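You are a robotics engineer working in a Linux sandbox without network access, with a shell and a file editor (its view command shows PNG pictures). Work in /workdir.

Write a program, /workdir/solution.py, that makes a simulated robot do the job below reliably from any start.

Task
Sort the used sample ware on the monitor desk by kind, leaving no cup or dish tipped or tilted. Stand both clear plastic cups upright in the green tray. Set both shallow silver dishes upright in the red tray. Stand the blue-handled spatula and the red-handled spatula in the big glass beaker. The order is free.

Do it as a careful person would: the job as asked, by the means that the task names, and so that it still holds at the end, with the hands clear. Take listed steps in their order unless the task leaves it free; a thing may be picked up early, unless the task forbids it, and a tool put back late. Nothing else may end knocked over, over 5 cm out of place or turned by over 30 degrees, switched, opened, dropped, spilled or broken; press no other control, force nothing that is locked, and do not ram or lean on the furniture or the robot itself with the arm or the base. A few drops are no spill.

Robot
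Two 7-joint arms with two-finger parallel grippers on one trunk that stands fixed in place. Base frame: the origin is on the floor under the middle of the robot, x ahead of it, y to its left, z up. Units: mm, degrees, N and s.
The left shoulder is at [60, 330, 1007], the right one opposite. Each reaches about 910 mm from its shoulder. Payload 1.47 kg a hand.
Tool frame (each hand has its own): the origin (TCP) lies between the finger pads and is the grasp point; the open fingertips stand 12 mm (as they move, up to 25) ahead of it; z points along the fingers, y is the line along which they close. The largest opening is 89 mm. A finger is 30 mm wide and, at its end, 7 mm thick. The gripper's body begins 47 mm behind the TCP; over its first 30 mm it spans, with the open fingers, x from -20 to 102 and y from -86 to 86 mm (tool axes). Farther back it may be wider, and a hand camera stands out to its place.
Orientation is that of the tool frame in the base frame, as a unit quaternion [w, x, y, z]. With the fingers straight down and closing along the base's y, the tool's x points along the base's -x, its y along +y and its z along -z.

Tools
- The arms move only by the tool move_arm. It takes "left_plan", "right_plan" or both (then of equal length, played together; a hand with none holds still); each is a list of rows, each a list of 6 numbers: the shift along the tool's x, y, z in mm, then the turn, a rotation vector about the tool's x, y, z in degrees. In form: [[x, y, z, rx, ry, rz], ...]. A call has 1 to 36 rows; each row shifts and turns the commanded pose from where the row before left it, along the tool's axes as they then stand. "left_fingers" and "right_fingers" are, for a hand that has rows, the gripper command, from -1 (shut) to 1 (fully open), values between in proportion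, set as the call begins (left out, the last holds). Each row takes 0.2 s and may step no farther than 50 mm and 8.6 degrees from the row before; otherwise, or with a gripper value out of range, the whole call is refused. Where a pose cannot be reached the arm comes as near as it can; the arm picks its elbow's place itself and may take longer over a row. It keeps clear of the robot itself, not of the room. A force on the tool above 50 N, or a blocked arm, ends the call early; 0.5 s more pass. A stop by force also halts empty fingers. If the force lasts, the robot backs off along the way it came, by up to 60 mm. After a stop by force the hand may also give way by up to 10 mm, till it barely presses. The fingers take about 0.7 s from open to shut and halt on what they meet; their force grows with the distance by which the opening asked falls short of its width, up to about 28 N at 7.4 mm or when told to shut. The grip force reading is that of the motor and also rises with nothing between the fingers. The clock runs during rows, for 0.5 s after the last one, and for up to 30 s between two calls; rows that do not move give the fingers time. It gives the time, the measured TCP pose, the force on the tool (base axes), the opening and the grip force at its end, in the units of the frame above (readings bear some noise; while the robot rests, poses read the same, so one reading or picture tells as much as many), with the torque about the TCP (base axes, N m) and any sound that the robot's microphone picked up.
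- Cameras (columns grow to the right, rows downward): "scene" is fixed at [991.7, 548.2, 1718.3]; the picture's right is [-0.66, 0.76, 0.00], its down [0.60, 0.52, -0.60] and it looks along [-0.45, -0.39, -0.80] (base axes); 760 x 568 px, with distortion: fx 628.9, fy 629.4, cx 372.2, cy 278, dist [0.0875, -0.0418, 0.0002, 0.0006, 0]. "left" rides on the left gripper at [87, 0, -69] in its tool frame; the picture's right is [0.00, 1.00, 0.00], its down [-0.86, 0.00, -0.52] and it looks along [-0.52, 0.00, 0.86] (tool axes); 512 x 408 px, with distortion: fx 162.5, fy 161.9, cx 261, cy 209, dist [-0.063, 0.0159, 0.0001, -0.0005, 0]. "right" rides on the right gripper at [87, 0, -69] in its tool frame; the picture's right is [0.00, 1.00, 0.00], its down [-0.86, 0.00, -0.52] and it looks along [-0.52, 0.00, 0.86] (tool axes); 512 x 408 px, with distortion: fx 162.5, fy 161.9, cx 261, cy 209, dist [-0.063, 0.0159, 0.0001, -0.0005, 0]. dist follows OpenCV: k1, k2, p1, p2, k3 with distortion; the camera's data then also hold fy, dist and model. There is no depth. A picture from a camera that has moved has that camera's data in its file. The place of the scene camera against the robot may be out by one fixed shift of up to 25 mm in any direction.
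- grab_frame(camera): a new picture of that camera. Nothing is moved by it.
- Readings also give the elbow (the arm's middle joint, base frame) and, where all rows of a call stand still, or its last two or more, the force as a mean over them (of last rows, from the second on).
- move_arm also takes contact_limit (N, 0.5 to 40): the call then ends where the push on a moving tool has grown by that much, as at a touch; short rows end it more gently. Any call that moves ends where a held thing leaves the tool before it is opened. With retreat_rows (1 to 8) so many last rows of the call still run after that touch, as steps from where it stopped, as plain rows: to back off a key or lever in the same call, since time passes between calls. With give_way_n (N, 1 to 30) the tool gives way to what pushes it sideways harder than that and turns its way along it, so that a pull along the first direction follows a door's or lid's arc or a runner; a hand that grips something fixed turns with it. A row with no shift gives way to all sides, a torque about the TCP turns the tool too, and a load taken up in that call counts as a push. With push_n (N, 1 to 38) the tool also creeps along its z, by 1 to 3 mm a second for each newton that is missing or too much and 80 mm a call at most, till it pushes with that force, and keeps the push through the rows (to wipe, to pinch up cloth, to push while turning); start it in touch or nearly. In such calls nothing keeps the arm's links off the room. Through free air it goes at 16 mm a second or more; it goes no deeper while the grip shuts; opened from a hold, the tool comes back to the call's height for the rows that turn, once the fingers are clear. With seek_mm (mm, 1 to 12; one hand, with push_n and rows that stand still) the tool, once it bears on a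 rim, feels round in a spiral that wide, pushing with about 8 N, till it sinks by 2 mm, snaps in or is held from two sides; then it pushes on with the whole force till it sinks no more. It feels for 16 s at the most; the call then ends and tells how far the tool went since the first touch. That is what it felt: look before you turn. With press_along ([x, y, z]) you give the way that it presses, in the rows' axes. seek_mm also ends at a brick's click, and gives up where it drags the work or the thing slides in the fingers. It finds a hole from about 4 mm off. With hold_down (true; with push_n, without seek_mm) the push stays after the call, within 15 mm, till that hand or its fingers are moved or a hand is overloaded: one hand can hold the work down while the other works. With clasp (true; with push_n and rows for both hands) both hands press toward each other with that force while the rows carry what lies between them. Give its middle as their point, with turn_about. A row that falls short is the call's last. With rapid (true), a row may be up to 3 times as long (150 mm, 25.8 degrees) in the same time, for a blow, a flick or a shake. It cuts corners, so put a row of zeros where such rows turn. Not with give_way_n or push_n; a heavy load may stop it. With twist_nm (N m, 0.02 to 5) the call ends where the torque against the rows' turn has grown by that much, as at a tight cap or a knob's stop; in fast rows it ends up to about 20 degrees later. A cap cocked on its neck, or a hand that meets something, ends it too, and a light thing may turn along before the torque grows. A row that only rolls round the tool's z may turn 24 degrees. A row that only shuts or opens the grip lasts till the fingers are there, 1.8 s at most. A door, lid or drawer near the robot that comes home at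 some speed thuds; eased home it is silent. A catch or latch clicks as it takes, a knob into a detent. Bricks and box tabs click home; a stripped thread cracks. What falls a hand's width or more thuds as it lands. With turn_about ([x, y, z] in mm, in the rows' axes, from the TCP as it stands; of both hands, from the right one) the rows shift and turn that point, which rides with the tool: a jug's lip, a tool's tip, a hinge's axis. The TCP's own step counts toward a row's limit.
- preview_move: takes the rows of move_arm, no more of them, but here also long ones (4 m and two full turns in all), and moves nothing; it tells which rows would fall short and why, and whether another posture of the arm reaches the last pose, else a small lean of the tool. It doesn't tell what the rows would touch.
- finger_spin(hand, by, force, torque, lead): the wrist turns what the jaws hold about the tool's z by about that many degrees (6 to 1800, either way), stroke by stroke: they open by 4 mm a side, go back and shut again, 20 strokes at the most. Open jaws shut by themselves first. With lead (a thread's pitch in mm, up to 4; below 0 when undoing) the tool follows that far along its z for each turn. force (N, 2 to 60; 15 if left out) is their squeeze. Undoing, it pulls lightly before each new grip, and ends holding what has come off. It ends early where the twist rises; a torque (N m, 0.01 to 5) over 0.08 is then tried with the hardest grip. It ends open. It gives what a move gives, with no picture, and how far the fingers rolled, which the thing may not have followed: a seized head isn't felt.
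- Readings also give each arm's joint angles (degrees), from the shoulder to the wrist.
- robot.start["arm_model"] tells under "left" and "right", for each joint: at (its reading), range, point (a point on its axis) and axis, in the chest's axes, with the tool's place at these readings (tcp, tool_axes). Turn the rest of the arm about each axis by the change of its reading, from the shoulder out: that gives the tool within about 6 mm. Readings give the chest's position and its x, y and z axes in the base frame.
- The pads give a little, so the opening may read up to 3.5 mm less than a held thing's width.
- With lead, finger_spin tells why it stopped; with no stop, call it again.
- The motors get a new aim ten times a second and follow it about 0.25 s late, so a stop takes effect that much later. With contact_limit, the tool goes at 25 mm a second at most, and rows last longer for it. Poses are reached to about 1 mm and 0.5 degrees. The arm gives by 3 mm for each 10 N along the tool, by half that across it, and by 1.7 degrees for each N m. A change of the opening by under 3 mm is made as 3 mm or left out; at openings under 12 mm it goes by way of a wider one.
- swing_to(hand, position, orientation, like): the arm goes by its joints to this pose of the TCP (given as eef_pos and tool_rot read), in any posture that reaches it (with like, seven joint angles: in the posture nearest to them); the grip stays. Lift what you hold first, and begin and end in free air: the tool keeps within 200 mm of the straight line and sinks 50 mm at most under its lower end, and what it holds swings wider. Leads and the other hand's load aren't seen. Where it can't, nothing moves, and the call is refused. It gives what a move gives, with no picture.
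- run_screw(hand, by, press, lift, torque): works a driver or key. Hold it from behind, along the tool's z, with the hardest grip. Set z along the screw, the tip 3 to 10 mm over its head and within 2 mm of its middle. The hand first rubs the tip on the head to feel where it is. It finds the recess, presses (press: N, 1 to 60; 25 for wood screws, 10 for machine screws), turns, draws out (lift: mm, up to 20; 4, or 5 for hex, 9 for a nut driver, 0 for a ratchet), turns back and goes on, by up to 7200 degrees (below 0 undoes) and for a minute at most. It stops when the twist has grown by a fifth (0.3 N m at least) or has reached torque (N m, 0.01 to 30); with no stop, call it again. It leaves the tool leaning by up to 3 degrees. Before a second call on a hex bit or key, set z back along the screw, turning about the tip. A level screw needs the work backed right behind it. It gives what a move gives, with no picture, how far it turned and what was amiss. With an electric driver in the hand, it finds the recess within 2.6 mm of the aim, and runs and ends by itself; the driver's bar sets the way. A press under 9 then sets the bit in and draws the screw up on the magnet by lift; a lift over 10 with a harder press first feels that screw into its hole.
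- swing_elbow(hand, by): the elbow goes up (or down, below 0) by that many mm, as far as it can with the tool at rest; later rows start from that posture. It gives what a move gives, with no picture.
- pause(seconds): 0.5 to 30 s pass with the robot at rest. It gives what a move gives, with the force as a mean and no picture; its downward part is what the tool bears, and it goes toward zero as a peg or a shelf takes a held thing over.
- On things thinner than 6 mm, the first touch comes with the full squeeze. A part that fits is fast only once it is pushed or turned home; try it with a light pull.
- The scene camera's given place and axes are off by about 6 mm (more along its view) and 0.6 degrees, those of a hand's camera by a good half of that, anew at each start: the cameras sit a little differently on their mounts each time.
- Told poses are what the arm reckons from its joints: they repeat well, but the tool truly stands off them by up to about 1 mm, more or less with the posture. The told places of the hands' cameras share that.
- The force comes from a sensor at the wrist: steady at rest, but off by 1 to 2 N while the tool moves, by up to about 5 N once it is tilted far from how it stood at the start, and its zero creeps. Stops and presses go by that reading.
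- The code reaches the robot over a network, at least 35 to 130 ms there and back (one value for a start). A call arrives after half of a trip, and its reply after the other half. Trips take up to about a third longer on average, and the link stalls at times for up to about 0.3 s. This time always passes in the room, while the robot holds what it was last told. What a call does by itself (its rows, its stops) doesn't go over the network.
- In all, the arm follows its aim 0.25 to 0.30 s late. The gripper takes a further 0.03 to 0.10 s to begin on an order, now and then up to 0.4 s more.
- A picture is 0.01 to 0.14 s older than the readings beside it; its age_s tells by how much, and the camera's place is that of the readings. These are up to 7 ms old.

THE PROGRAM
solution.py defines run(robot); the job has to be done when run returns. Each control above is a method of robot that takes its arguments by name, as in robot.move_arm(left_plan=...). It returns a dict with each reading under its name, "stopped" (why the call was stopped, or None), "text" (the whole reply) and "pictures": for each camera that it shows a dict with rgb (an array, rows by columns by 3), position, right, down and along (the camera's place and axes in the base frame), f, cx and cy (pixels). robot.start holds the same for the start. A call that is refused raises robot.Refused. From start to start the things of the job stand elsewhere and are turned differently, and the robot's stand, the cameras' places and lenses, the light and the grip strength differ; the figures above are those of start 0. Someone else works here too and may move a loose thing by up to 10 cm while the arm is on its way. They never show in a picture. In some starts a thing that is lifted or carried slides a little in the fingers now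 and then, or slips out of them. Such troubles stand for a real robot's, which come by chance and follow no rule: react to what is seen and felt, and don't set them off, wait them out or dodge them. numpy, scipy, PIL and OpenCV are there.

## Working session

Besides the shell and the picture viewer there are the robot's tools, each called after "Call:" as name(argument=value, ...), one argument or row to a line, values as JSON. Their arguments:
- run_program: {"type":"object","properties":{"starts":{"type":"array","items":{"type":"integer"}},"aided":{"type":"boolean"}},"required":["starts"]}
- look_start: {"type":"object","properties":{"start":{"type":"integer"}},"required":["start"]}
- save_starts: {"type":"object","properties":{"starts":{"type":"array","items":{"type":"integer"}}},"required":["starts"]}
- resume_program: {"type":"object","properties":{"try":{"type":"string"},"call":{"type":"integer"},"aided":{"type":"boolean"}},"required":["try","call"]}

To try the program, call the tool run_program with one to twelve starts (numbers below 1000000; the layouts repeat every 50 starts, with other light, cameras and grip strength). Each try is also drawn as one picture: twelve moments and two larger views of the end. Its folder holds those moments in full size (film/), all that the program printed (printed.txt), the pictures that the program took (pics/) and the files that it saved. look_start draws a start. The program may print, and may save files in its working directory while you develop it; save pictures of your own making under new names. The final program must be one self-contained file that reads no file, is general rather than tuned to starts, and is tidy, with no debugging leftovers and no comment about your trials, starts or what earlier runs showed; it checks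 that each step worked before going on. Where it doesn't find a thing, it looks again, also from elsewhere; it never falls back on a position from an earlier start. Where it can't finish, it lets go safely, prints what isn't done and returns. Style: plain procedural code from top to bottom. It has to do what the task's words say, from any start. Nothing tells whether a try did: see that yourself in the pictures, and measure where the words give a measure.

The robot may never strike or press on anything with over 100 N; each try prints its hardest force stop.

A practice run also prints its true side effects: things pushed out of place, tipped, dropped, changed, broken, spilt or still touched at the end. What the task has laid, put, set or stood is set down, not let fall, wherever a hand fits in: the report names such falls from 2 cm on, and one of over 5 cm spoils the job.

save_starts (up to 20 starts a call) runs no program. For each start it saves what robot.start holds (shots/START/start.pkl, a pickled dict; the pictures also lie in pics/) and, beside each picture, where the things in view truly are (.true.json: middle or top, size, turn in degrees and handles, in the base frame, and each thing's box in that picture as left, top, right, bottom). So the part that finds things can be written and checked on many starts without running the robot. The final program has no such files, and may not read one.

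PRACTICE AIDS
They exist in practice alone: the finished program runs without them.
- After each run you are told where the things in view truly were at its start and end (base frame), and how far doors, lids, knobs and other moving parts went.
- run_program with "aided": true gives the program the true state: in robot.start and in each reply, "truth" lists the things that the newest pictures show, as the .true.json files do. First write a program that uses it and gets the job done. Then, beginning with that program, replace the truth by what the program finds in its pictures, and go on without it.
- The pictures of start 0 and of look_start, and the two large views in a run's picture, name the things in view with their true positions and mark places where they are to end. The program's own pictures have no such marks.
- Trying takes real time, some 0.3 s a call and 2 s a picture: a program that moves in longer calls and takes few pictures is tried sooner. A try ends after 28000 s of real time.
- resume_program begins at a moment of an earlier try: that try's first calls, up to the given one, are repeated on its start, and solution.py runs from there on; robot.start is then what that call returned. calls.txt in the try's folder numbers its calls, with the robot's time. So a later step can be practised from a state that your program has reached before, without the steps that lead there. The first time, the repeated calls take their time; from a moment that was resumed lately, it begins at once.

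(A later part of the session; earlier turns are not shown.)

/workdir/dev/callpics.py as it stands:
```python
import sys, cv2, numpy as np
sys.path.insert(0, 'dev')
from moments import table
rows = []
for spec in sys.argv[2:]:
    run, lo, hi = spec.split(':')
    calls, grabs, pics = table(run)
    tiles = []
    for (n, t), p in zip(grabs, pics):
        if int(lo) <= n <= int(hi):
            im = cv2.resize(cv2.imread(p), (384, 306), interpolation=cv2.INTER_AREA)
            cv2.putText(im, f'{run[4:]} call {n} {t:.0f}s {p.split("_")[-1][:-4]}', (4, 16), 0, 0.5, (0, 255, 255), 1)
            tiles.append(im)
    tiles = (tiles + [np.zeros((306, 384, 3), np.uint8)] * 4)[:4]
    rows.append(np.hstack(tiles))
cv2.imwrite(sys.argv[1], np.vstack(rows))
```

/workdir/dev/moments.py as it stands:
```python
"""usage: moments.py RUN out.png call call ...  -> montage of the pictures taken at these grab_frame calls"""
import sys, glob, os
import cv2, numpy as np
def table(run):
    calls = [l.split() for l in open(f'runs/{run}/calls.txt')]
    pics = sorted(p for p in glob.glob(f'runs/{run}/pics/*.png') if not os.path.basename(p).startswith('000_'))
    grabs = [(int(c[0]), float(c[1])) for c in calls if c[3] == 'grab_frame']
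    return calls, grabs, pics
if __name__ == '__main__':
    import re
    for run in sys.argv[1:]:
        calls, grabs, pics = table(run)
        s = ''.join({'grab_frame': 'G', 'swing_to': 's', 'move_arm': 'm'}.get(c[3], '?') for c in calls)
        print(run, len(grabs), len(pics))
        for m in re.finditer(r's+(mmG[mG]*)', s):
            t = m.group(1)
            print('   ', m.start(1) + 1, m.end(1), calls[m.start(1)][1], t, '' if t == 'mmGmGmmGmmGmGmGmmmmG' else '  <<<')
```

View /tmp/ends.png

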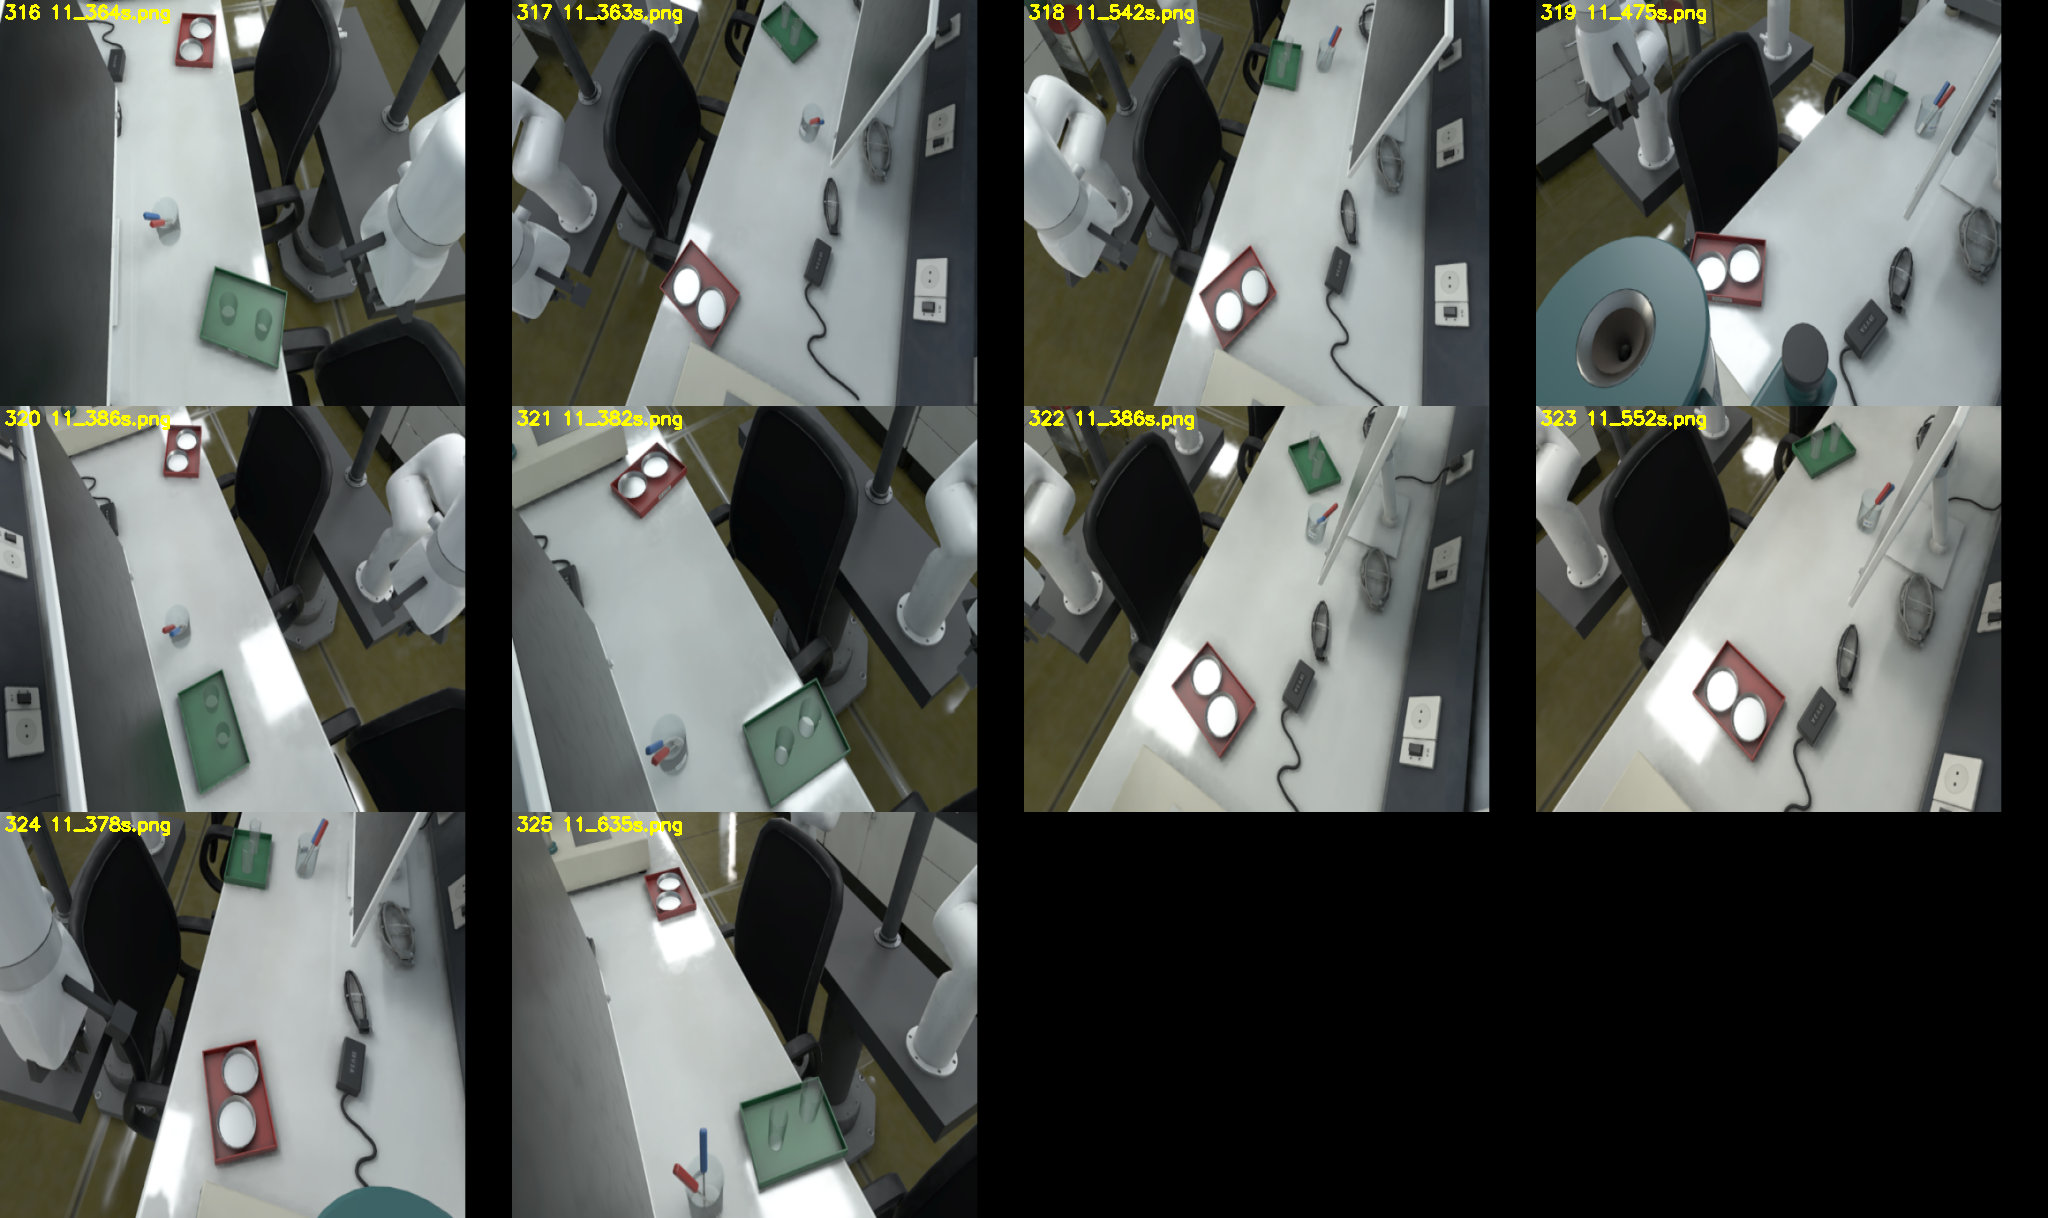

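```bash
cd /workdir; python3 dev/callpics.py /tmp/c1.png 030_start318:119:129 030_start323:96:106 030_start323:164:174 030_start325:153:163 030_start322:151:158; sed -n '117,130p' runs/030_start318/calls.txt; sed -n '49,56p' runs/030_start325/calls.txt
```

```text
117 267.6 s move_arm
118 268.4 s move_arm
119 268.4 s grab_frame
120 270.1 s move_arm
121 270.1 s grab_frame
122 271.2 s move_arm
123 273.6 s move_arm
124 273.7 s grab_frame
125 275.5 s move_arm
126 276.7 s move_arm
127 278.3 s move_arm
128 280.1 s move_arm
129 280.1 s grab_frame
130 282.0 s swing_to
49 117.3 s move_arm
50 118.2 s move_arm
51 118.2 s grab_frame
52 120.1 s move_arm
53 120.2 s grab_frame
54 123.0 s move_arm
55 138.3 s swing_to
56 139.9 s swing_to
```

View /tmp/c1.png

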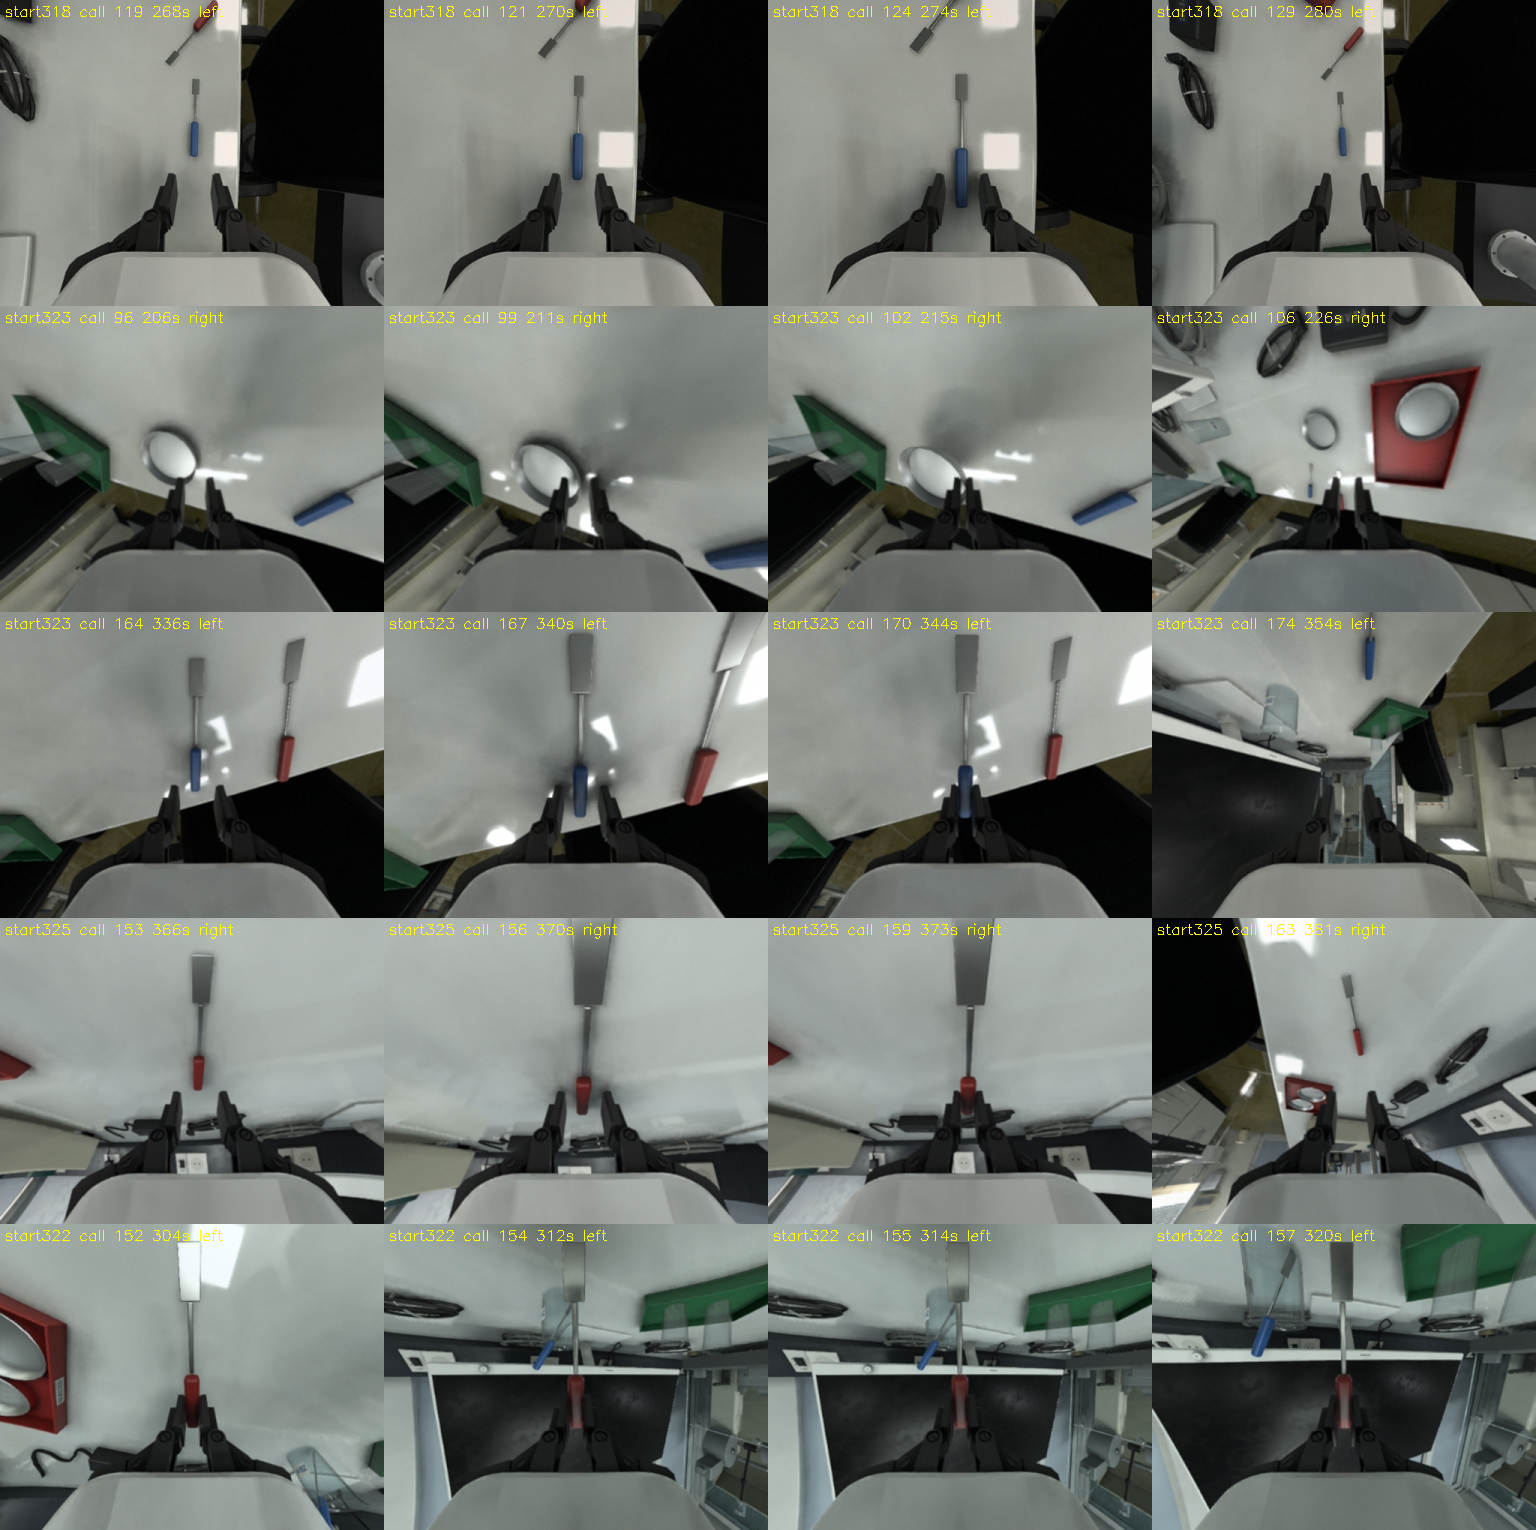

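Call:
run_program(
  starts=[428,429,430,431,432,433,434,435,436,437,438,439],
)

```text
start 428: the program ran to its end; ended at 439 s after 232 calls; force stops 0; side effects: none; picture: runs/031_start428/film.png
truly, at the start (base frame, mm): tall sample cup middle [629.0, -44.0, 828.0], turned -43.0 degrees; passed tray top [522.0, 547.0, 788.0], turned 67.0 degrees; sample cup middle [675.0, 114.0, 821.0], turned -2.0 degrees; weighing dish middle [520.0, 150.0, 793.0], turned -90.0 degrees; rejected tray top [553.0, -356.0, 788.0], turned -22.0 degrees; weighing dish middle [710.0, -130.0, 793.0], turned -90.0 degrees; lab spatula middle [567.0, 38.0, 791.0], turned -173.0 degrees; mixing beaker middle [749.0, 257.0, 831.0], turned 42.0 degrees; lab spatula middle [503.0, -75.0, 791.0], turned 30.0 degrees; die plug knob middle [713.0, -644.0, 1052.0], slid to 0.0 (shut 0.0, open 35.0); melt flow tester start button middle [569.0, -692.0, 847.0], slid to -0.0 (shut 0.0, open 4.0); melt flow tester heat button middle [569.0, -726.0, 847.0], slid to -0.0 (shut 0.0, open 4.0); melt flow tester purge button middle [569.0, -760.0, 847.0], slid to -0.0 (shut 0.0, open 4.0); melt flow tester cut button middle [569.0, -794.0, 847.0], slid to -0.0 (shut 0.0, open 4.0); rejected tray middle [553.0, -356.0, 796.0], turned -22.0 degrees; melt flow tester power switch middle [568.0, -827.0, 846.0], turned to -0.0 degrees (shut 0.0, open 24.0)
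truly, at the end (base frame, mm): tall sample cup middle [547.0, 580.0, 831.0], turned 63.0 degrees; passed tray top [522.0, 547.0, 788.0], turned 67.0 degrees; sample cup middle [503.0, 517.0, 824.0], turned 80.0 degrees; weighing dish middle [507.0, -352.0, 795.0], turned -45.0 degrees; rejected tray top [553.0, -356.0, 788.0], turned -22.0 degrees; weighing dish middle [592.0, -387.0, 795.0], turned 172.0 degrees; lab spatula middle [762.0, 255.0, 857.0], turned 127.0 degrees; mixing beaker middle [749.0, 257.0, 831.0], turned 42.0 degrees; lab spatula middle [742.0, 246.0, 854.0], turned 45.0 degrees; passed tray middle [522.0, 547.0, 796.0], turned 67.0 degrees; melt flow tester start button middle [569.0, -692.0, 847.0], slid to -0.0 (shut 0.0, open 4.0); melt flow tester heat button middle [569.0, -726.0, 847.0], slid to -0.0 (shut 0.0, open 4.0); melt flow tester purge button middle [569.0, -760.0, 847.0], slid to -0.0 (shut 0.0, open 4.0); rejected tray middle [553.0, -356.0, 796.0], turned -22.0 degrees
truly, parts that move: die plug knob slides from 0 (shut) to 35 (open) mm: 0 at the start, 0 to 0 on the way, 0 at the end; melt flow tester start button slides from 0 (shut) to 4 (open) mm: -0 at the start, -0 to -0 on the way, -0 at the end; melt flow tester heat button slides from 0 (shut) to 4 (open) mm: -0 at the start, -0 to -0 on the way, -0 at the end; melt flow tester purge button slides from 0 (shut) to 4 (open) mm: -0 at the start, -0 to -0 on the way, -0 at the end; melt flow tester cut button slides from 0 (shut) to 4 (open) mm: -0 at the start, -0 to -0 on the way, -0 at the end; melt flow tester power switch turns from 0 (shut) to 24 (open) degrees: -0 at the start, -0 to -0 on the way, -0 at the end; computer power button slides from 0 (shut)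 to 4 (open) mm: -0 at the start, -0 to -0 on the way, -0 at the end; near chair seat turns from 0 (shut) to 360 (open) degrees: -0 at the start, -0 to -0 on the way, -0 at the end
All the ware is sorted.

start 429: the program ran to its end; ended at 487 s after 233 calls; force stops 0; side effects: none; picture: runs/031_start429/film.png
truly, at the start (base frame, mm): tall sample cup middle [614.0, 61.0, 828.0], turned 168.0 degrees; passed tray top [542.0, 458.0, 788.0], turned 145.0 degrees; sample cup middle [620.0, 242.0, 821.0], turned -145.0 degrees; weighing dish middle [520.0, 150.0, 793.0], turned -90.0 degrees; rejected tray top [510.0, -310.0, 788.0], turned 84.0 degrees; weighing dish middle [710.0, -130.0, 793.0], turned -90.0 degrees; lab spatula middle [482.0, -77.0, 791.0], turned -94.0 degrees; mixing beaker middle [752.0, 367.0, 831.0], turned -152.0 degrees; lab spatula middle [611.0, -111.0, 791.0], turned -60.0 degrees; passed tray middle [542.0, 458.0, 796.0], turned 145.0 degrees; rejected tray middle [510.0, -310.0, 796.0], turned 84.0 degrees
truly, at the end (base frame, mm): tall sample cup middle [517.0, 486.0, 831.0], turned -103.0 degrees; passed tray top [542.0, 458.0, 788.0], turned 145.0 degrees; sample cup middle [571.0, 430.0, 824.0], turned -175.0 degrees; weighing dish middle [504.0, -262.0, 795.0], turned -18.0 degrees; rejected tray top [510.0, -310.0, 788.0], turned 84.0 degrees; weighing dish middle [524.0, -357.0, 795.0], turned -117.0 degrees; lab spatula middle [752.0, 380.0, 856.0], turned -122.0 degrees; mixing beaker middle [752.0, 367.0, 831.0], turned -152.0 degrees; lab spatula middle [762.0, 371.0, 855.0], turned -134.0 degrees; melt flow tester start button middle [569.0, -692.0, 847.0], slid to -0.0 (shut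 0.0, open 4.0); passed tray middle [542.0, 458.0, 796.0], turned 145.0 degrees; melt flow tester heat button middle [569.0, -726.0, 847.0], slid to -0.0 (shut 0.0, open 4.0); melt flow tester purge button middle [569.0, -760.0, 847.0], slid to -0.0 (shut 0.0, open 4.0); rejected tray middle [510.0, -310.0, 796.0], turned 84.0 degrees
truly, parts that move: melt flow tester start button slides from 0 (shut) to 4 (open) mm: -0 at the start, -0 to -0 on the way, -0 at the end; melt flow tester heat button slides from 0 (shut) to 4 (open) mm: -0 at the start, -0 to -0 on the way, -0 at the end; melt flow tester purge button slides from 0 (shut) to 4 (open) mm: -0 at the start, -0 to -0 on the way, -0 at the end; computer power button slides from 0 (shut) to 4 (open) mm: -0 at the start, -0 to -0 on the way, -0 at the end; melt flow tester cut button slides from 0 (shut) to 4 (open) mm: -0 at the start, -0 to -0 on the way, -0 at the end; melt flow tester power switch turns from 0 (shut) to 24 (open) degrees: -0 at the start, -0 to -0 on the way, -0 at the end; near chair seat turns from 0 (shut) to 360 (open) degrees: -0 at the start, -0 to -0 on the way, -0 at the end; left desk outlet switch turns from 0 (shut) to 24 (open) degrees: 24 at the start, 24 to 24 on the way, 24 at the end
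All the ware is sorted.

start 430: the program did not end by itself; ended at 265 s after 145 calls; force stops 0; side effects: none; picture: runs/031_start430/film.png
truly, at the start (base frame, mm): tall sample cup middle [588.0, 53.0, 828.0], turned -46.0 degrees; passed tray top [549.0, 530.0, 788.0], turned -80.0 degrees; sample cup middle [621.0, 166.0, 821.0], turned -69.0 degrees; weighing dish middle [520.0, 150.0, 793.0], turned -90.0 degrees; rejected tray top [622.0, -310.0, 788.0], turned -100.0 degrees; weighing dish middle [710.0, -130.0, 793.0], turned -90.0 degrees; lab spatula middle [557.0, -2.0, 791.0], turned -175.0 degrees; mixing beaker middle [683.0, 312.0, 831.0], turned 28.0 degrees; lab spatula middle [529.0, -93.0, 791.0], turned -139.0 degrees
truly, at the end (base frame, mm): tall sample cup middle [552.0, 571.0, 831.0], turned 40.0 degrees; passed tray top [549.0, 530.0, 788.0], turned -80.0 degrees; sample cup middle [550.0, 493.0, 824.0], turned -130.0 degrees; weighing dish middle [520.0, 150.0, 793.0], turned -90.0 degrees; rejected tray top [622.0, -310.0, 788.0], turned -100.0 degrees; weighing dish middle [620.0, -265.0, 795.0], turned -144.0 degrees; lab spatula middle [557.0, -2.0, 791.0], turned -175.0 degrees; mixing beaker middle [683.0, 312.0, 831.0], turned 28.0 degrees; lab spatula middle [529.0, -93.0, 791.0], turned -139.0 degrees; computer power button middle [827.0, 85.0, 914.0], slid to -0.0 (shut 0.0, open 4.0); tied cable bundle middle [876.0, -34.0, 799.0], turned -78.0 degrees; rejected tray middle [622.0, -310.0, 796.0], turned -100.0 degrees; passed tray middle [549.0, 530.0, 796.0], turned -80.0 degrees; power adapter middle [865.0, -195.0, 801.0], turned -98.0 degrees; near chair seat middle [435.0,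 -40.0, 508.0], turned to -0.0 degrees (shut 0.0, open 360.0)
truly, parts that move: die plug knob slides from 0 (shut) to 35 (open) mm: 0 at the start, 0 to 0 on the way, 0 at the end; melt flow tester start button slides from 0 (shut) to 4 (open) mm: -0 at the start, -0 to -0 on the way, -0 at the end; melt flow tester heat button slides from 0 (shut) to 4 (open) mm: -0 at the start, -0 to -0 on the way, -0 at the end; melt flow tester purge button slides from 0 (shut) to 4 (open) mm: -0 at the start, -0 to -0 on the way, -0 at the end; computer power button slides from 0 (shut) to 4 (open) mm: -0 at the start, -0 to -0 on the way, -0 at the end; melt flow tester cut button slides from 0 (shut) to 4 (open) mm: -0 at the start, -0 to -0 on the way, -0 at the end; near chair seat turns from 0 (shut) to 360 (open) degrees: -0 at the start, -0 to -0 on the way, -0 at the end; far chair seat turns from 0 (shut) to 360 (open) degrees: -0 at the start, -0 to -0 on the way, -0 at the end

start 431: the program ran to its end; ended at 402 s after 189 calls; force stops 0; side effects: none; picture: runs/031_start431/film.png
truly, at the start (base frame, mm): tall sample cup middle [575.0, -61.0, 828.0], turned -22.0 degrees; passed tray top [544.0, 360.0, 788.0], turned 23.0 degrees; sample cup middle [561.0, 110.0, 821.0], turned -97.0 degrees; weighing dish middle [473.0, 75.0, 793.0], turned -88.0 degrees; rejected tray top [639.0, -364.0, 788.0], turned 179.0 degrees; weighing dish middle [710.0, -230.0, 793.0], turned -90.0 degrees; lab spatula middle [473.0, -170.0, 791.0], turned -98.0 degrees; mixing beaker middle [682.0, -20.0, 831.0], turned 118.0 degrees; lab spatula middle [681.0, -135.0, 791.0], turned -11.0 degrees; passed tray middle [544.0, 360.0, 796.0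], turned 23.0 degrees
truly, at the end (base frame, mm): tall sample cup middle [585.0, 368.0, 831.0], turned -50.0 degrees; passed tray top [544.0, 360.0, 788.0], turned 23.0 degrees; sample cup middle [509.0, 351.0, 824.0], turned -81.0 degrees; weighing dish middle [591.0, -373.0, 795.0], turned -148.0 degrees; rejected tray top [639.0, -364.0, 788.0], turned 179.0 degrees; weighing dish middle [684.0, -378.0, 795.0], turned -90.0 degrees; lab spatula middle [676.0, -9.0, 856.0], turned -87.0 degrees; mixing beaker middle [682.0, -20.0, 831.0], turned 118.0 degrees; lab spatula middle [689.0, -12.0, 856.0], turned -100.0 degrees; passed tray middle [544.0, 360.0, 796.0], turned 23.0 degrees; die plug knob middle [712.0, -744.0, 1052.0], slid to 0.0 (shut 0.0, open 35.0)
truly, parts that move: die plug knob slides from 0 (shut) to 35 (open) mm: 0 at the start, 0 to 0 on the way, 0 at the end; computer power button slides from 0 (shut) to 4 (open) mm: -0 at the start, -0 to -0 on the way, -0 at the end; melt flow tester start button slides from 0 (shut) to 4 (open) mm: -0 at the start, -0 to -0 on the way, -0 at the end; melt flow tester heat button slides from 0 (shut) to 4 (open) mm: -0 at the start, -0 to -0 on the way, -0 at the end; near chair seat turns from 0 (shut) to 360 (open) degrees: -0 at the start, -0 to -0 on the way, -0 at the end
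All the ware is sorted.

start 432: the program ran to its end; ended at 396 s after 193 calls; force stops 0; side effects: none; picture: runs/031_start432/film.png
truly, at the start (base frame, mm): tall sample cup middle [651.0, -34.0, 828.0], turned 79.0 degrees; passed tray top [609.0, 418.0, 788.0], turned 142.0 degrees; sample cup middle [672.0, 88.0, 821.0], turned -116.0 degrees; weighing dish middle [490.0, 179.0, 793.0], turned 177.0 degrees; rejected tray top [528.0, -385.0, 788.0], turned 175.0 degrees; weighing dish middle [710.0, -130.0, 793.0], turned -90.0 degrees; lab spatula middle [476.0, 12.0, 791.0], turned -100.0 degrees; mixing beaker middle [633.0, 193.0, 831.0], turned 73.0 degrees; lab spatula middle [571.0, 15.0, 791.0], turned 95.0 degrees; passed tray middle [609.0, 418.0, 796.0], turned 142.0 degrees
truly, at the end (base frame, mm): tall sample cup middle [584.0, 449.0, 831.0], turned 80.0 degrees; passed tray top [609.0, 418.0, 788.0], turned 142.0 degrees; sample cup middle [639.0, 395.0, 824.0], turned -116.0 degrees; weighing dish middle [577.0, -397.0, 795.0], turned 43.0 degrees; rejected tray top [528.0, -385.0, 788.0], turned 175.0 degrees; weighing dish middle [485.0, -398.0, 795.0], turned 31.0 degrees; lab spatula middle [642.0, 200.0, 855.0], turned -126.0 degrees; mixing beaker middle [633.0, 193.0, 831.0], turned 73.0 degrees; lab spatula middle [637.0, 183.0, 854.0], turned 125.0 degrees; melt flow tester start button middle [569.0, -692.0, 847.0], slid to -0.0 (shut 0.0, open 4.0); rejected tray middle [528.0, -385.0, 796.0], turned 175.0 degrees; melt flow tester heat button middle [569.0, -726.0, 847.0], slid to -0.0 (shut 0.0, open 4.0); melt flow tester purge button middle [569.0, -760.0, 847.0], slid to -0.0 (shut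 0.0, open 4.0)
truly, parts that move: die plug knob slides from 0 (shut) to 35 (open) mm: 0 at the start, 0 to 0 on the way, 0 at the end; melt flow tester start button slides from 0 (shut) to 4 (open) mm: -0 at the start, -0 to -0 on the way, -0 at the end; melt flow tester heat button slides from 0 (shut) to 4 (open) mm: -0 at the start, -0 to -0 on the way, -0 at the end; melt flow tester purge button slides from 0 (shut) to 4 (open) mm: -0 at the start, -0 to -0 on the way, -0 at the end; computer power button slides from 0 (shut) to 4 (open) mm: -0 at the start, -0 to -0 on the way, -0 at the end; melt flow tester cut button slides from 0 (shut) to 4 (open) mm: -0 at the start, -0 to -0 on the way, -0 at the end; melt flow tester power switch turns from 0 (shut) to 24 (open) degrees: -0 at the start, -0 to -0 on the way, -0 at the end; near chair seat turns from 0 (shut) to 360 (open) degrees: -0 at the start, -0 to -0 on the way, -0 at the end
All the ware is sorted.

start 433: the program ran to its end; ended at 414 s after 196 calls; force stops 0; side effects: none; picture: runs/031_start433/film.png
truly, at the start (base frame, mm): tall sample cup middle [535.0, -33.0, 828.0], turned 115.0 degrees; passed tray top [592.0, 489.0, 788.0], turned 73.0 degrees; sample cup middle [650.0, 130.0, 821.0], turned -90.0 degrees; weighing dish middle [518.0, 193.0, 793.0], turned -179.0 degrees; rejected tray top [589.0, -343.0, 788.0], turned 91.0 degrees; weighing dish middle [710.0, -130.0, 793.0], turned -90.0 degrees; lab spatula middle [536.0, 126.0, 791.0], turned 0.0 degrees; mixing beaker middle [696.0, 216.0, 831.0], turned 105.0 degrees; lab spatula middle [603.0, 14.0, 791.0], turned 75.0 degrees
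truly, at the end (base frame, mm): tall sample cup middle [612.0, 525.0, 831.0], turned 130.0 degrees; passed tray top [592.0, 489.0, 788.0], turned 73.0 degrees; sample cup middle [576.0, 454.0, 824.0], turned -77.0 degrees; weighing dish middle [577.0, -299.0, 795.0], turned -133.0 degrees; rejected tray top [589.0, -343.0, 788.0], turned 91.0 degrees; weighing dish middle [606.0, -388.0, 795.0], turned -119.0 degrees; lab spatula middle [710.0, 213.0, 857.0], turned 140.0 degrees; mixing beaker middle [696.0, 216.0, 831.0], turned 105.0 degrees; lab spatula middle [699.0, 205.0, 855.0], turned 122.0 degrees; die plug knob middle [713.0, -644.0, 1052.0], slid to 0.0 (shut 0.0, open 35.0); melt flow tester start button middle [569.0, -692.0, 847.0], slid to -0.0 (shut 0.0, open 4.0); melt flow tester heat button middle [569.0, -726.0, 847.0], slid to -0.0 (shut 0.0, open 4.0); passed tray middle [592.0, 489.0, 796.0], turned 73.0 degrees; melt flow tester purge button middle [569.0, -760.0, 847.0], slid to -0.0 (shut 0.0, open 4.0)
truly, parts that move: die plug knob slides from 0 (shut) to 35 (open) mm: 0 at the start, 0 to 0 on the way, 0 at the end; melt flow tester start button slides from 0 (shut) to 4 (open) mm: -0 at the start, -0 to -0 on the way, -0 at the end; melt flow tester heat button slides from 0 (shut) to 4 (open) mm: -0 at the start, -0 to -0 on the way, -0 at the end; melt flow tester purge button slides from 0 (shut) to 4 (open) mm: -0 at the start, -0 to -0 on the way, -0 at the end; computer power button slides from 0 (shut) to 4 (open) mm: -0 at the start, -0 to -0 on the way, -0 at the end; melt flow tester cut button slides from 0 (shut) to 4 (open) mm: -0 at the start, -0 to -0 on the way, -0 at the end; melt flow tester power switch turns from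 0 (shut) to 24 (open) degrees: -0 at the start, -0 to -0 on the way, -0 at the end; near chair seat turns from 0 (shut) to 360 (open) degrees: -0 at the start, -0 to -0 on the way, -0 at the end
All the ware is sorted.

start 434: the program ran to its end; ended at 539 s after 254 calls; force stops 0; side effects: none; picture: runs/031_start434/film.png
truly, at the start (base frame, mm): tall sample cup middle [609.0, 3.0, 828.0], turned 178.0 degrees; passed tray top [589.0, 538.0, 788.0], turned 113.0 degrees; sample cup middle [652.0, 98.0, 821.0], turned -11.0 degrees; weighing dish middle [520.0, 150.0, 793.0], turned -90.0 degrees; rejected tray top [611.0, -304.0, 788.0], turned 78.0 degrees; weighing dish middle [710.0, -130.0, 793.0], turned -90.0 degrees; lab spatula middle [510.0, 54.0, 791.0], turned 177.0 degrees; mixing beaker middle [766.0, 373.0, 831.0], turned -138.0 degrees; lab spatula middle [530.0, -50.0, 791.0], turned 0.0 degrees
truly, at the end (base frame, mm): tall sample cup middle [584.0, 580.0, 831.0], turned -152.0 degrees; passed tray top [589.0, 538.0, 788.0], turned 113.0 degrees; sample cup middle [597.0, 503.0, 824.0], turned 77.0 degrees; weighing dish middle [609.0, -257.0, 795.0], turned -59.0 degrees; rejected tray top [611.0, -304.0, 788.0], turned 78.0 degrees; weighing dish middle [620.0, -352.0, 795.0], turned -135.0 degrees; lab spatula middle [778.0, 377.0, 856.0], turned -145.0 degrees; mixing beaker middle [766.0, 373.0, 831.0], turned -138.0 degrees; lab spatula middle [768.0, 384.0, 855.0], turned -122.0 degrees; melt flow tester start button middle [569.0, -692.0, 847.0], slid to -0.0 (shut 0.0, open 4.0); melt flow tester heat button middle [569.0, -726.0, 847.0], slid to -0.0 (shut 0.0, open 4.0); passed tray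 middle [589.0, 538.0, 796.0], turned 113.0 degrees; melt flow tester purge button middle [569.0, -760.0, 847.0], slid to -0.0 (shut 0.0, open 4.0)
truly, parts that move: die plug knob slides from 0 (shut) to 35 (open) mm: 0 at the start, 0 to 0 on the way, 0 at the end; melt flow tester start button slides from 0 (shut) to 4 (open) mm: -0 at the start, -0 to -0 on the way, -0 at the end; melt flow tester heat button slides from 0 (shut) to 4 (open) mm: -0 at the start, -0 to -0 on the way, -0 at the end; melt flow tester purge button slides from 0 (shut) to 4 (open) mm: -0 at the start, -0 to -0 on the way, -0 at the end; computer power button slides from 0 (shut) to 4 (open) mm: -0 at the start, -0 to -0 on the way, -0 at the end; melt flow tester cut button slides from 0 (shut) to 4 (open) mm: -0 at the start, -0 to -0 on the way, -0 at the end; melt flow tester power switch turns from 0 (shut) to 24 (open) degrees: -0 at the start, -0 to -0 on the way, -0 at the end; near chair seat turns from 0 (shut) to 360 (open) degrees: -0 at the start, -0 to -0 on the way, -0 at the end
All the ware is sorted.

start 435: the program ran to its end; ended at 428 s after 219 calls; force stops 0; side effects: none; picture: runs/031_start435/film.png
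truly, at the start (base frame, mm): tall sample cup middle [645.0, -31.0, 828.0], turned 127.0 degrees; passed tray top [563.0, 483.0, 788.0], turned -22.0 degrees; sample cup middle [635.0, 72.0, 821.0], turned 163.0 degrees; weighing dish middle [520.0, 150.0, 793.0], turned -90.0 degrees; rejected tray top [659.0, -361.0, 788.0], turned -3.0 degrees; weighing dish middle [710.0, -130.0, 793.0], turned -90.0 degrees; lab spatula middle [583.0, 106.0, 791.0], turned -91.0 degrees; mixing beaker middle [699.0, 328.0, 831.0], turned -1.0 degrees; lab spatula middle [485.0, -33.0, 791.0], turned 85.0 degrees
truly, at the end (base frame, mm): tall sample cup middle [531.0, 505.0, 831.0], turned 99.0 degrees; passed tray top [563.0, 483.0, 788.0], turned -22.0 degrees; sample cup middle [597.0, 464.0, 824.0], turned 165.0 degrees; weighing dish middle [612.0, -368.0, 795.0], turned 44.0 degrees; rejected tray top [659.0, -361.0, 788.0], turned -3.0 degrees; weighing dish middle [704.0, -378.0, 795.0], turned -90.0 degrees; lab spatula middle [699.0, 339.0, 856.0], turned -122.0 degrees; mixing beaker middle [699.0, 328.0, 831.0], turned -1.0 degrees; lab spatula middle [711.0, 331.0, 856.0], turned -151.0 degrees; melt flow tester start button middle [569.0, -692.0, 847.0], slid to -0.0 (shut 0.0, open 4.0); passed tray middle [563.0, 483.0, 796.0], turned -22.0 degrees; melt flow tester heat button middle [569.0, -726.0, 847.0], slid to -0.0 (shut 0.0, open 4.0); melt flow tester purge button middle [569.0, -760.0, 847.0], slid to -0.0 (shut 0.0, open 4.0)
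truly, parts that move: die plug knob slides from 0 (shut) to 35 (open) mm: 0 at the start, 0 to 0 on the way, 0 at the end; melt flow tester start button slides from 0 (shut) to 4 (open) mm: -0 at the start, -0 to -0 on the way, -0 at the end; melt flow tester heat button slides from 0 (shut) to 4 (open) mm: -0 at the start, -0 to -0 on the way, -0 at the end; melt flow tester purge button slides from 0 (shut) to 4 (open) mm: -0 at the start, -0 to -0 on the way, -0 at the end; computer power button slides from 0 (shut) to 4 (open) mm: -0 at the start, -0 to -0 on the way, -0 at the end; melt flow tester cut button slides from 0 (shut) to 4 (open) mm: -0 at the start, -0 to -0 on the way, -0 at the end; melt flow tester power switch turns from 0 (shut) to 24 (open) degrees: -0 at the start, -0 to -0 on the way, -0 at the end; near chair seat turns from 0 (shut) to 360 (open) degrees: -0 at the start, -0 to -0 on the way, -0 at the end
All the ware is sorted.

start 436: the program ran to its end; ended at 471 s after 262 calls; force stops 0; side effects: none; picture: runs/031_start436/film.png
truly, at the start (base frame, mm): tall sample cup middle [653.0, 41.0, 828.0], turned -66.0 degrees; passed tray top [586.0, 464.0, 788.0], turned 48.0 degrees; sample cup middle [582.0, 68.0, 821.0], turned 90.0 degrees; weighing dish middle [520.0, 150.0, 793.0], turned -90.0 degrees; rejected tray top [623.0, -305.0, 788.0], turned -23.0 degrees; weighing dish middle [710.0, -130.0, 793.0], turned -90.0 degrees; lab spatula middle [517.0, -8.0, 791.0], turned -24.0 degrees; mixing beaker middle [769.0, 304.0, 831.0], turned 177.0 degrees; lab spatula middle [524.0, -114.0, 791.0], turned -36.0 degrees; passed tray middle [586.0, 464.0, 796.0], turned 48.0 degrees
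truly, at the end (base frame, mm): tall sample cup middle [619.0, 489.0, 831.0], turned -52.0 degrees; passed tray top [586.0, 464.0, 788.0], turned 48.0 degrees; sample cup middle [556.0, 442.0, 824.0], turned 164.0 degrees; weighing dish middle [589.0, -279.0, 795.0], turned -106.0 degrees; rejected tray top [623.0, -305.0, 788.0], turned -23.0 degrees; weighing dish middle [661.0, -335.0, 795.0], turned -90.0 degrees; lab spatula middle [772.0, 314.0, 855.0], turned -127.0 degrees; mixing beaker middle [769.0, 304.0, 831.0], turned 177.0 degrees; lab spatula middle [784.0, 305.0, 857.0], turned -142.0 degrees; die plug knob middle [713.0, -644.0, 1052.0], slid to 0.0 (shut 0.0, open 35.0); melt flow tester start button middle [569.0, -692.0, 847.0], slid to -0.0 (shut 0.0, open 4.0); melt flow tester heat button middle [569.0, -726.0, 847.0], slid to -0.0 (shut 0.0, open 4.0); passed tray middle [586.0, 464.0, 796.0], turned 48.0 degrees; melt flow tester purge button middle [569.0, -760.0, 847.0], slid to -0.0 (shut 0.0, open 4.0)
truly, parts that move: die plug knob slides from 0 (shut) to 35 (open) mm: 0 at the start, 0 to 0 on the way, 0 at the end; melt flow tester start button slides from 0 (shut) to 4 (open) mm: -0 at the start, -0 to -0 on the way, -0 at the end; melt flow tester heat button slides from 0 (shut) to 4 (open) mm: -0 at the start, -0 to -0 on the way, -0 at the end; melt flow tester purge button slides from 0 (shut) to 4 (open) mm: -0 at the start, -0 to -0 on the way, -0 at the end; computer power button slides from 0 (shut) to 4 (open) mm: -0 at the start, -0 to -0 on the way, -0 at the end; melt flow tester cut button slides from 0 (shut) to 4 (open) mm: -0 at the start, -0 to -0 on the way, -0 at the end; melt flow tester power switch turns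 from 0 (shut) to 24 (open) degrees: -0 at the start, -0 to -0 on the way, -0 at the end; near chair seat turns from 0 (shut) to 360 (open) degrees: -0 at the start, -0 to -0 on the way, -0 at the end
All the ware is sorted.

start 437: the program ran to its end; ended at 438 s after 197 calls; force stops 0; side effects: none; picture: runs/031_start437/film.png
truly, at the start (base frame, mm): tall sample cup middle [661.0, -12.0, 828.0], turned -78.0 degrees; passed tray top [536.0, 550.0, 788.0], turned 176.0 degrees; sample cup middle [645.0, 166.0, 821.0], turned -117.0 degrees; weighing dish middle [520.0, 150.0, 793.0], turned -90.0 degrees; rejected tray top [641.0, -332.0, 788.0], turned -53.0 degrees; weighing dish middle [710.0, -130.0, 793.0], turned -90.0 degrees; lab spatula middle [564.0, 58.0, 791.0], turned 169.0 degrees; mixing beaker middle [564.0, 266.0, 831.0], turned 144.0 degrees; lab spatula middle [499.0, -151.0, 791.0], turned -151.0 degrees; passed tray middle [536.0, 550.0, 796.0], turned 176.0 degrees
truly, at the end (base frame, mm): tall sample cup middle [577.0, 555.0, 831.0], turned -34.0 degrees; passed tray top [536.0, 550.0, 788.0], turned 176.0 degrees; sample cup middle [501.0, 545.0, 824.0], turned 63.0 degrees; weighing dish middle [628.0, -289.0, 795.0], turned -166.0 degrees; rejected tray top [641.0, -332.0, 788.0], turned -53.0 degrees; weighing dish middle [659.0, -376.0, 795.0], turned -120.0 degrees; lab spatula middle [576.0, 274.0, 857.0], turned -113.0 degrees; mixing beaker middle [564.0, 266.0, 831.0], turned 144.0 degrees; lab spatula middle [562.0, 276.0, 855.0], turned -97.0 degrees; die plug knob middle [713.0, -644.0, 1052.0], slid to 0.0 (shut 0.0, open 35.0); passed tray middle [536.0, 550.0, 796.0], turned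 176.0 degrees; melt flow tester start button middle [569.0, -692.0, 847.0], slid to -0.0 (shut 0.0, open 4.0); melt flow tester heat button middle [569.0, -726.0, 847.0], slid to -0.0 (shut 0.0, open 4.0); melt flow tester purge button middle [569.0, -760.0, 847.0], slid to -0.0 (shut 0.0, open 4.0)
truly, parts that move: die plug knob slides from 0 (shut) to 35 (open) mm: 0 at the start, 0 to 0 on the way, 0 at the end; melt flow tester start button slides from 0 (shut) to 4 (open) mm: -0 at the start, -0 to -0 on the way, -0 at the end; melt flow tester heat button slides from 0 (shut) to 4 (open) mm: -0 at the start, -0 to -0 on the way, -0 at the end; melt flow tester purge button slides from 0 (shut) to 4 (open) mm: -0 at the start, -0 to -0 on the way, -0 at the end; computer power button slides from 0 (shut) to 4 (open) mm: -0 at the start, -0 to -0 on the way, -0 at the end; melt flow tester cut button slides from 0 (shut) to 4 (open) mm: -0 at the start, -0 to -0 on the way, -0 at the end; near chair seat turns from 0 (shut) to 360 (open) degrees: -0 at the start, -0 to -0 on the way, -0 at the end; far chair seat turns from 0 (shut) to 360 (open) degrees: -0 at the start, -0 to -0 on the way, -0 at the end
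All the ware is sorted.

start 438: the program ran to its end; ended at 396 s after 194 calls; force stops 0; side effects: none; picture: runs/031_start438/film.png
truly, at the start (base frame, mm): tall sample cup middle [647.0, -20.0, 828.0], turned 151.0 degrees; passed tray top [529.0, 448.0, 788.0], turned 153.0 degrees; sample cup middle [648.0, 82.0, 821.0], turned -140.0 degrees; weighing dish middle [489.0, 183.0, 793.0], turned -2.0 degrees; rejected tray top [660.0, -307.0, 788.0], turned -103.0 degrees; weighing dish middle [710.0, -130.0, 793.0], turned -90.0 degrees; lab spatula middle [481.0, -24.0, 791.0], turned -88.0 degrees; mixing beaker middle [726.0, 417.0, 831.0], turned 127.0 degrees; lab spatula middle [572.0, -11.0, 791.0], turned -81.0 degrees; melt flow tester start button middle [569.0, -692.0, 847.0], slid to -0.0 (shut 0.0, open 4.0); melt flow tester heat button middle [569.0, -726.0, 847.0], slid to -0.0 (shut 0.0, open 4.0); melt flow tester purge button middle [569.0, -760.0, 847.0], slid to -0.0 (shut 0.0, open 4.0); melt flow tester cut button middle [569.0, -794.0, 847.0], slid to -0.0 (shut 0.0, open 4.0); melt flow tester power switch middle [568.0, -827.0, 846.0], turned to -0.0 degrees (shut 0.0, open 24.0)
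truly, at the end (base frame, mm): tall sample cup middle [571.0, 439.0, 831.0], turned 151.0 degrees; passed tray top [529.0, 448.0, 788.0], turned 153.0 degrees; sample cup middle [496.0, 460.0, 824.0], turned -141.0 degrees; weighing dish middle [688.0, -263.0, 795.0], turned -92.0 degrees; rejected tray top [660.0, -307.0, 788.0], turned -103.0 degrees; weighing dish middle [665.0, -353.0, 795.0], turned -134.0 degrees; lab spatula middle [721.0, 429.0, 856.0], turned -99.0 degrees; mixing beaker middle [726.0, 417.0, 831.0], turned 127.0 degrees; lab spatula middle [734.0, 424.0, 855.0], turned -112.0 degrees; passed tray middle [529.0, 448.0, 796.0], turned 153.0 degrees; melt flow tester start button middle [569.0, -692.0, 847.0], slid to -0.0 (shut 0.0, open 4.0); melt flow tester heat button middle [569.0, -726.0, 847.0], slid to -0.0 (shut 0.0, open 4.0); melt flow tester purge button middle [569.0, -760.0, 847.0], slid to -0.0 (shut 0.0, open 4.0)
truly, parts that move: melt flow tester start button slides from 0 (shut) to 4 (open) mm: -0 at the start, -0 to -0 on the way, -0 at the end; melt flow tester heat button slides from 0 (shut) to 4 (open) mm: -0 at the start, -0 to -0 on the way, -0 at the end; melt flow tester purge button slides from 0 (shut) to 4 (open) mm: -0 at the start, -0 to -0 on the way, -0 at the end; melt flow tester cut button slides from 0 (shut) to 4 (open) mm: -0 at the start, -0 to -0 on the way, -0 at the end; melt flow tester power switch turns from 0 (shut) to 24 (open) degrees: -0 at the start, -0 to -0 on the way, -0 at the end; computer power button slides from 0 (shut) to 4 (open) mm: -0 at the start, -0 to -0 on the way, -0 at the end; near chair seat turns from 0 (shut) to 360 (open) degrees: -0 at the start, -0 to -0 on the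 way, -0 at the end
All the ware is sorted.

start 439: the program ran to its end; ended at 911 s after 450 calls; force stops 0; side effects: none; picture: runs/031_start439/film.png
truly, at the start (base frame, mm): tall sample cup middle [664.0, -42.0, 828.0], turned -81.0 degrees; passed tray top [535.0, 573.0, 788.0], turned 154.0 degrees; sample cup middle [670.0, 167.0, 821.0], turned -140.0 degrees; weighing dish middle [496.0, 158.0, 793.0], turned 3.0 degrees; rejected tray top [652.0, -365.0, 788.0], turned 124.0 degrees; weighing dish middle [710.0, -130.0, 793.0], turned -90.0 degrees; lab spatula middle [688.0, 68.0, 791.0], turned -7.0 degrees; mixing beaker middle [536.0, 332.0, 831.0], turned -111.0 degrees; lab spatula middle [525.0, -11.0, 791.0], turned 162.0 degrees
truly, at the end (base frame, mm): tall sample cup middle [491.0, 575.0, 831.0], turned 69.0 degrees; passed tray top [535.0, 573.0, 788.0], turned 154.0 degrees; sample cup middle [568.0, 560.0, 824.0], turned 71.0 degrees; weighing dish middle [641.0, -321.0, 795.0], turned -44.0 degrees; rejected tray top [652.0, -365.0, 788.0], turned 124.0 degrees; weighing dish middle [667.0, -410.0, 795.0], turned -127.0 degrees; lab spatula middle [541.0, 341.0, 855.0], turned -96.0 degrees; mixing beaker middle [536.0, 332.0, 831.0], turned -111.0 degrees; lab spatula middle [527.0, 342.0, 857.0], turned -82.0 degrees; die plug knob middle [713.0, -644.0, 1052.0], slid to 0.0 (shut 0.0, open 35.0); passed tray middle [535.0, 573.0, 796.0], turned 154.0 degrees; melt flow tester start button middle [569.0, -692.0, 847.0], slid to -0.0 (shut 0.0, open 4.0); melt flow tester heat button middle [569.0, -726.0, 847.0], slid to -0.0 (shut 0.0, open 4.0); melt flow tester purge button middle [569.0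, -760.0, 847.0], slid to -0.0 (shut 0.0, open 4.0)
truly, parts that move: die plug knob slides from 0 (shut) to 35 (open) mm: 0 at the start, 0 to 0 on the way, 0 at the end; melt flow tester start button slides from 0 (shut) to 4 (open) mm: -0 at the start, -0 to -0 on the way, -0 at the end; melt flow tester heat button slides from 0 (shut) to 4 (open) mm: -0 at the start, -0 to -0 on the way, -0 at the end; melt flow tester purge button slides from 0 (shut) to 4 (open) mm: -0 at the start, -0 to -0 on the way, -0 at the end; computer power button slides from 0 (shut) to 4 (open) mm: -0 at the start, -0 to -0 on the way, -0 at the end; melt flow tester cut button slides from 0 (shut) to 4 (open) mm: -0 at the start, -0 to -0 on the way, -0 at the end; far chair seat turns from 0 (shut) to 360 (open) degrees: -0 at the start, -0 to -0 on the way, -0 at the end; near chair seat turns from 0 (shut) to 360 (open) degrees: -0 at the start, -0 to -0 on the way, -0 at the end
All the ware is sorted.
```

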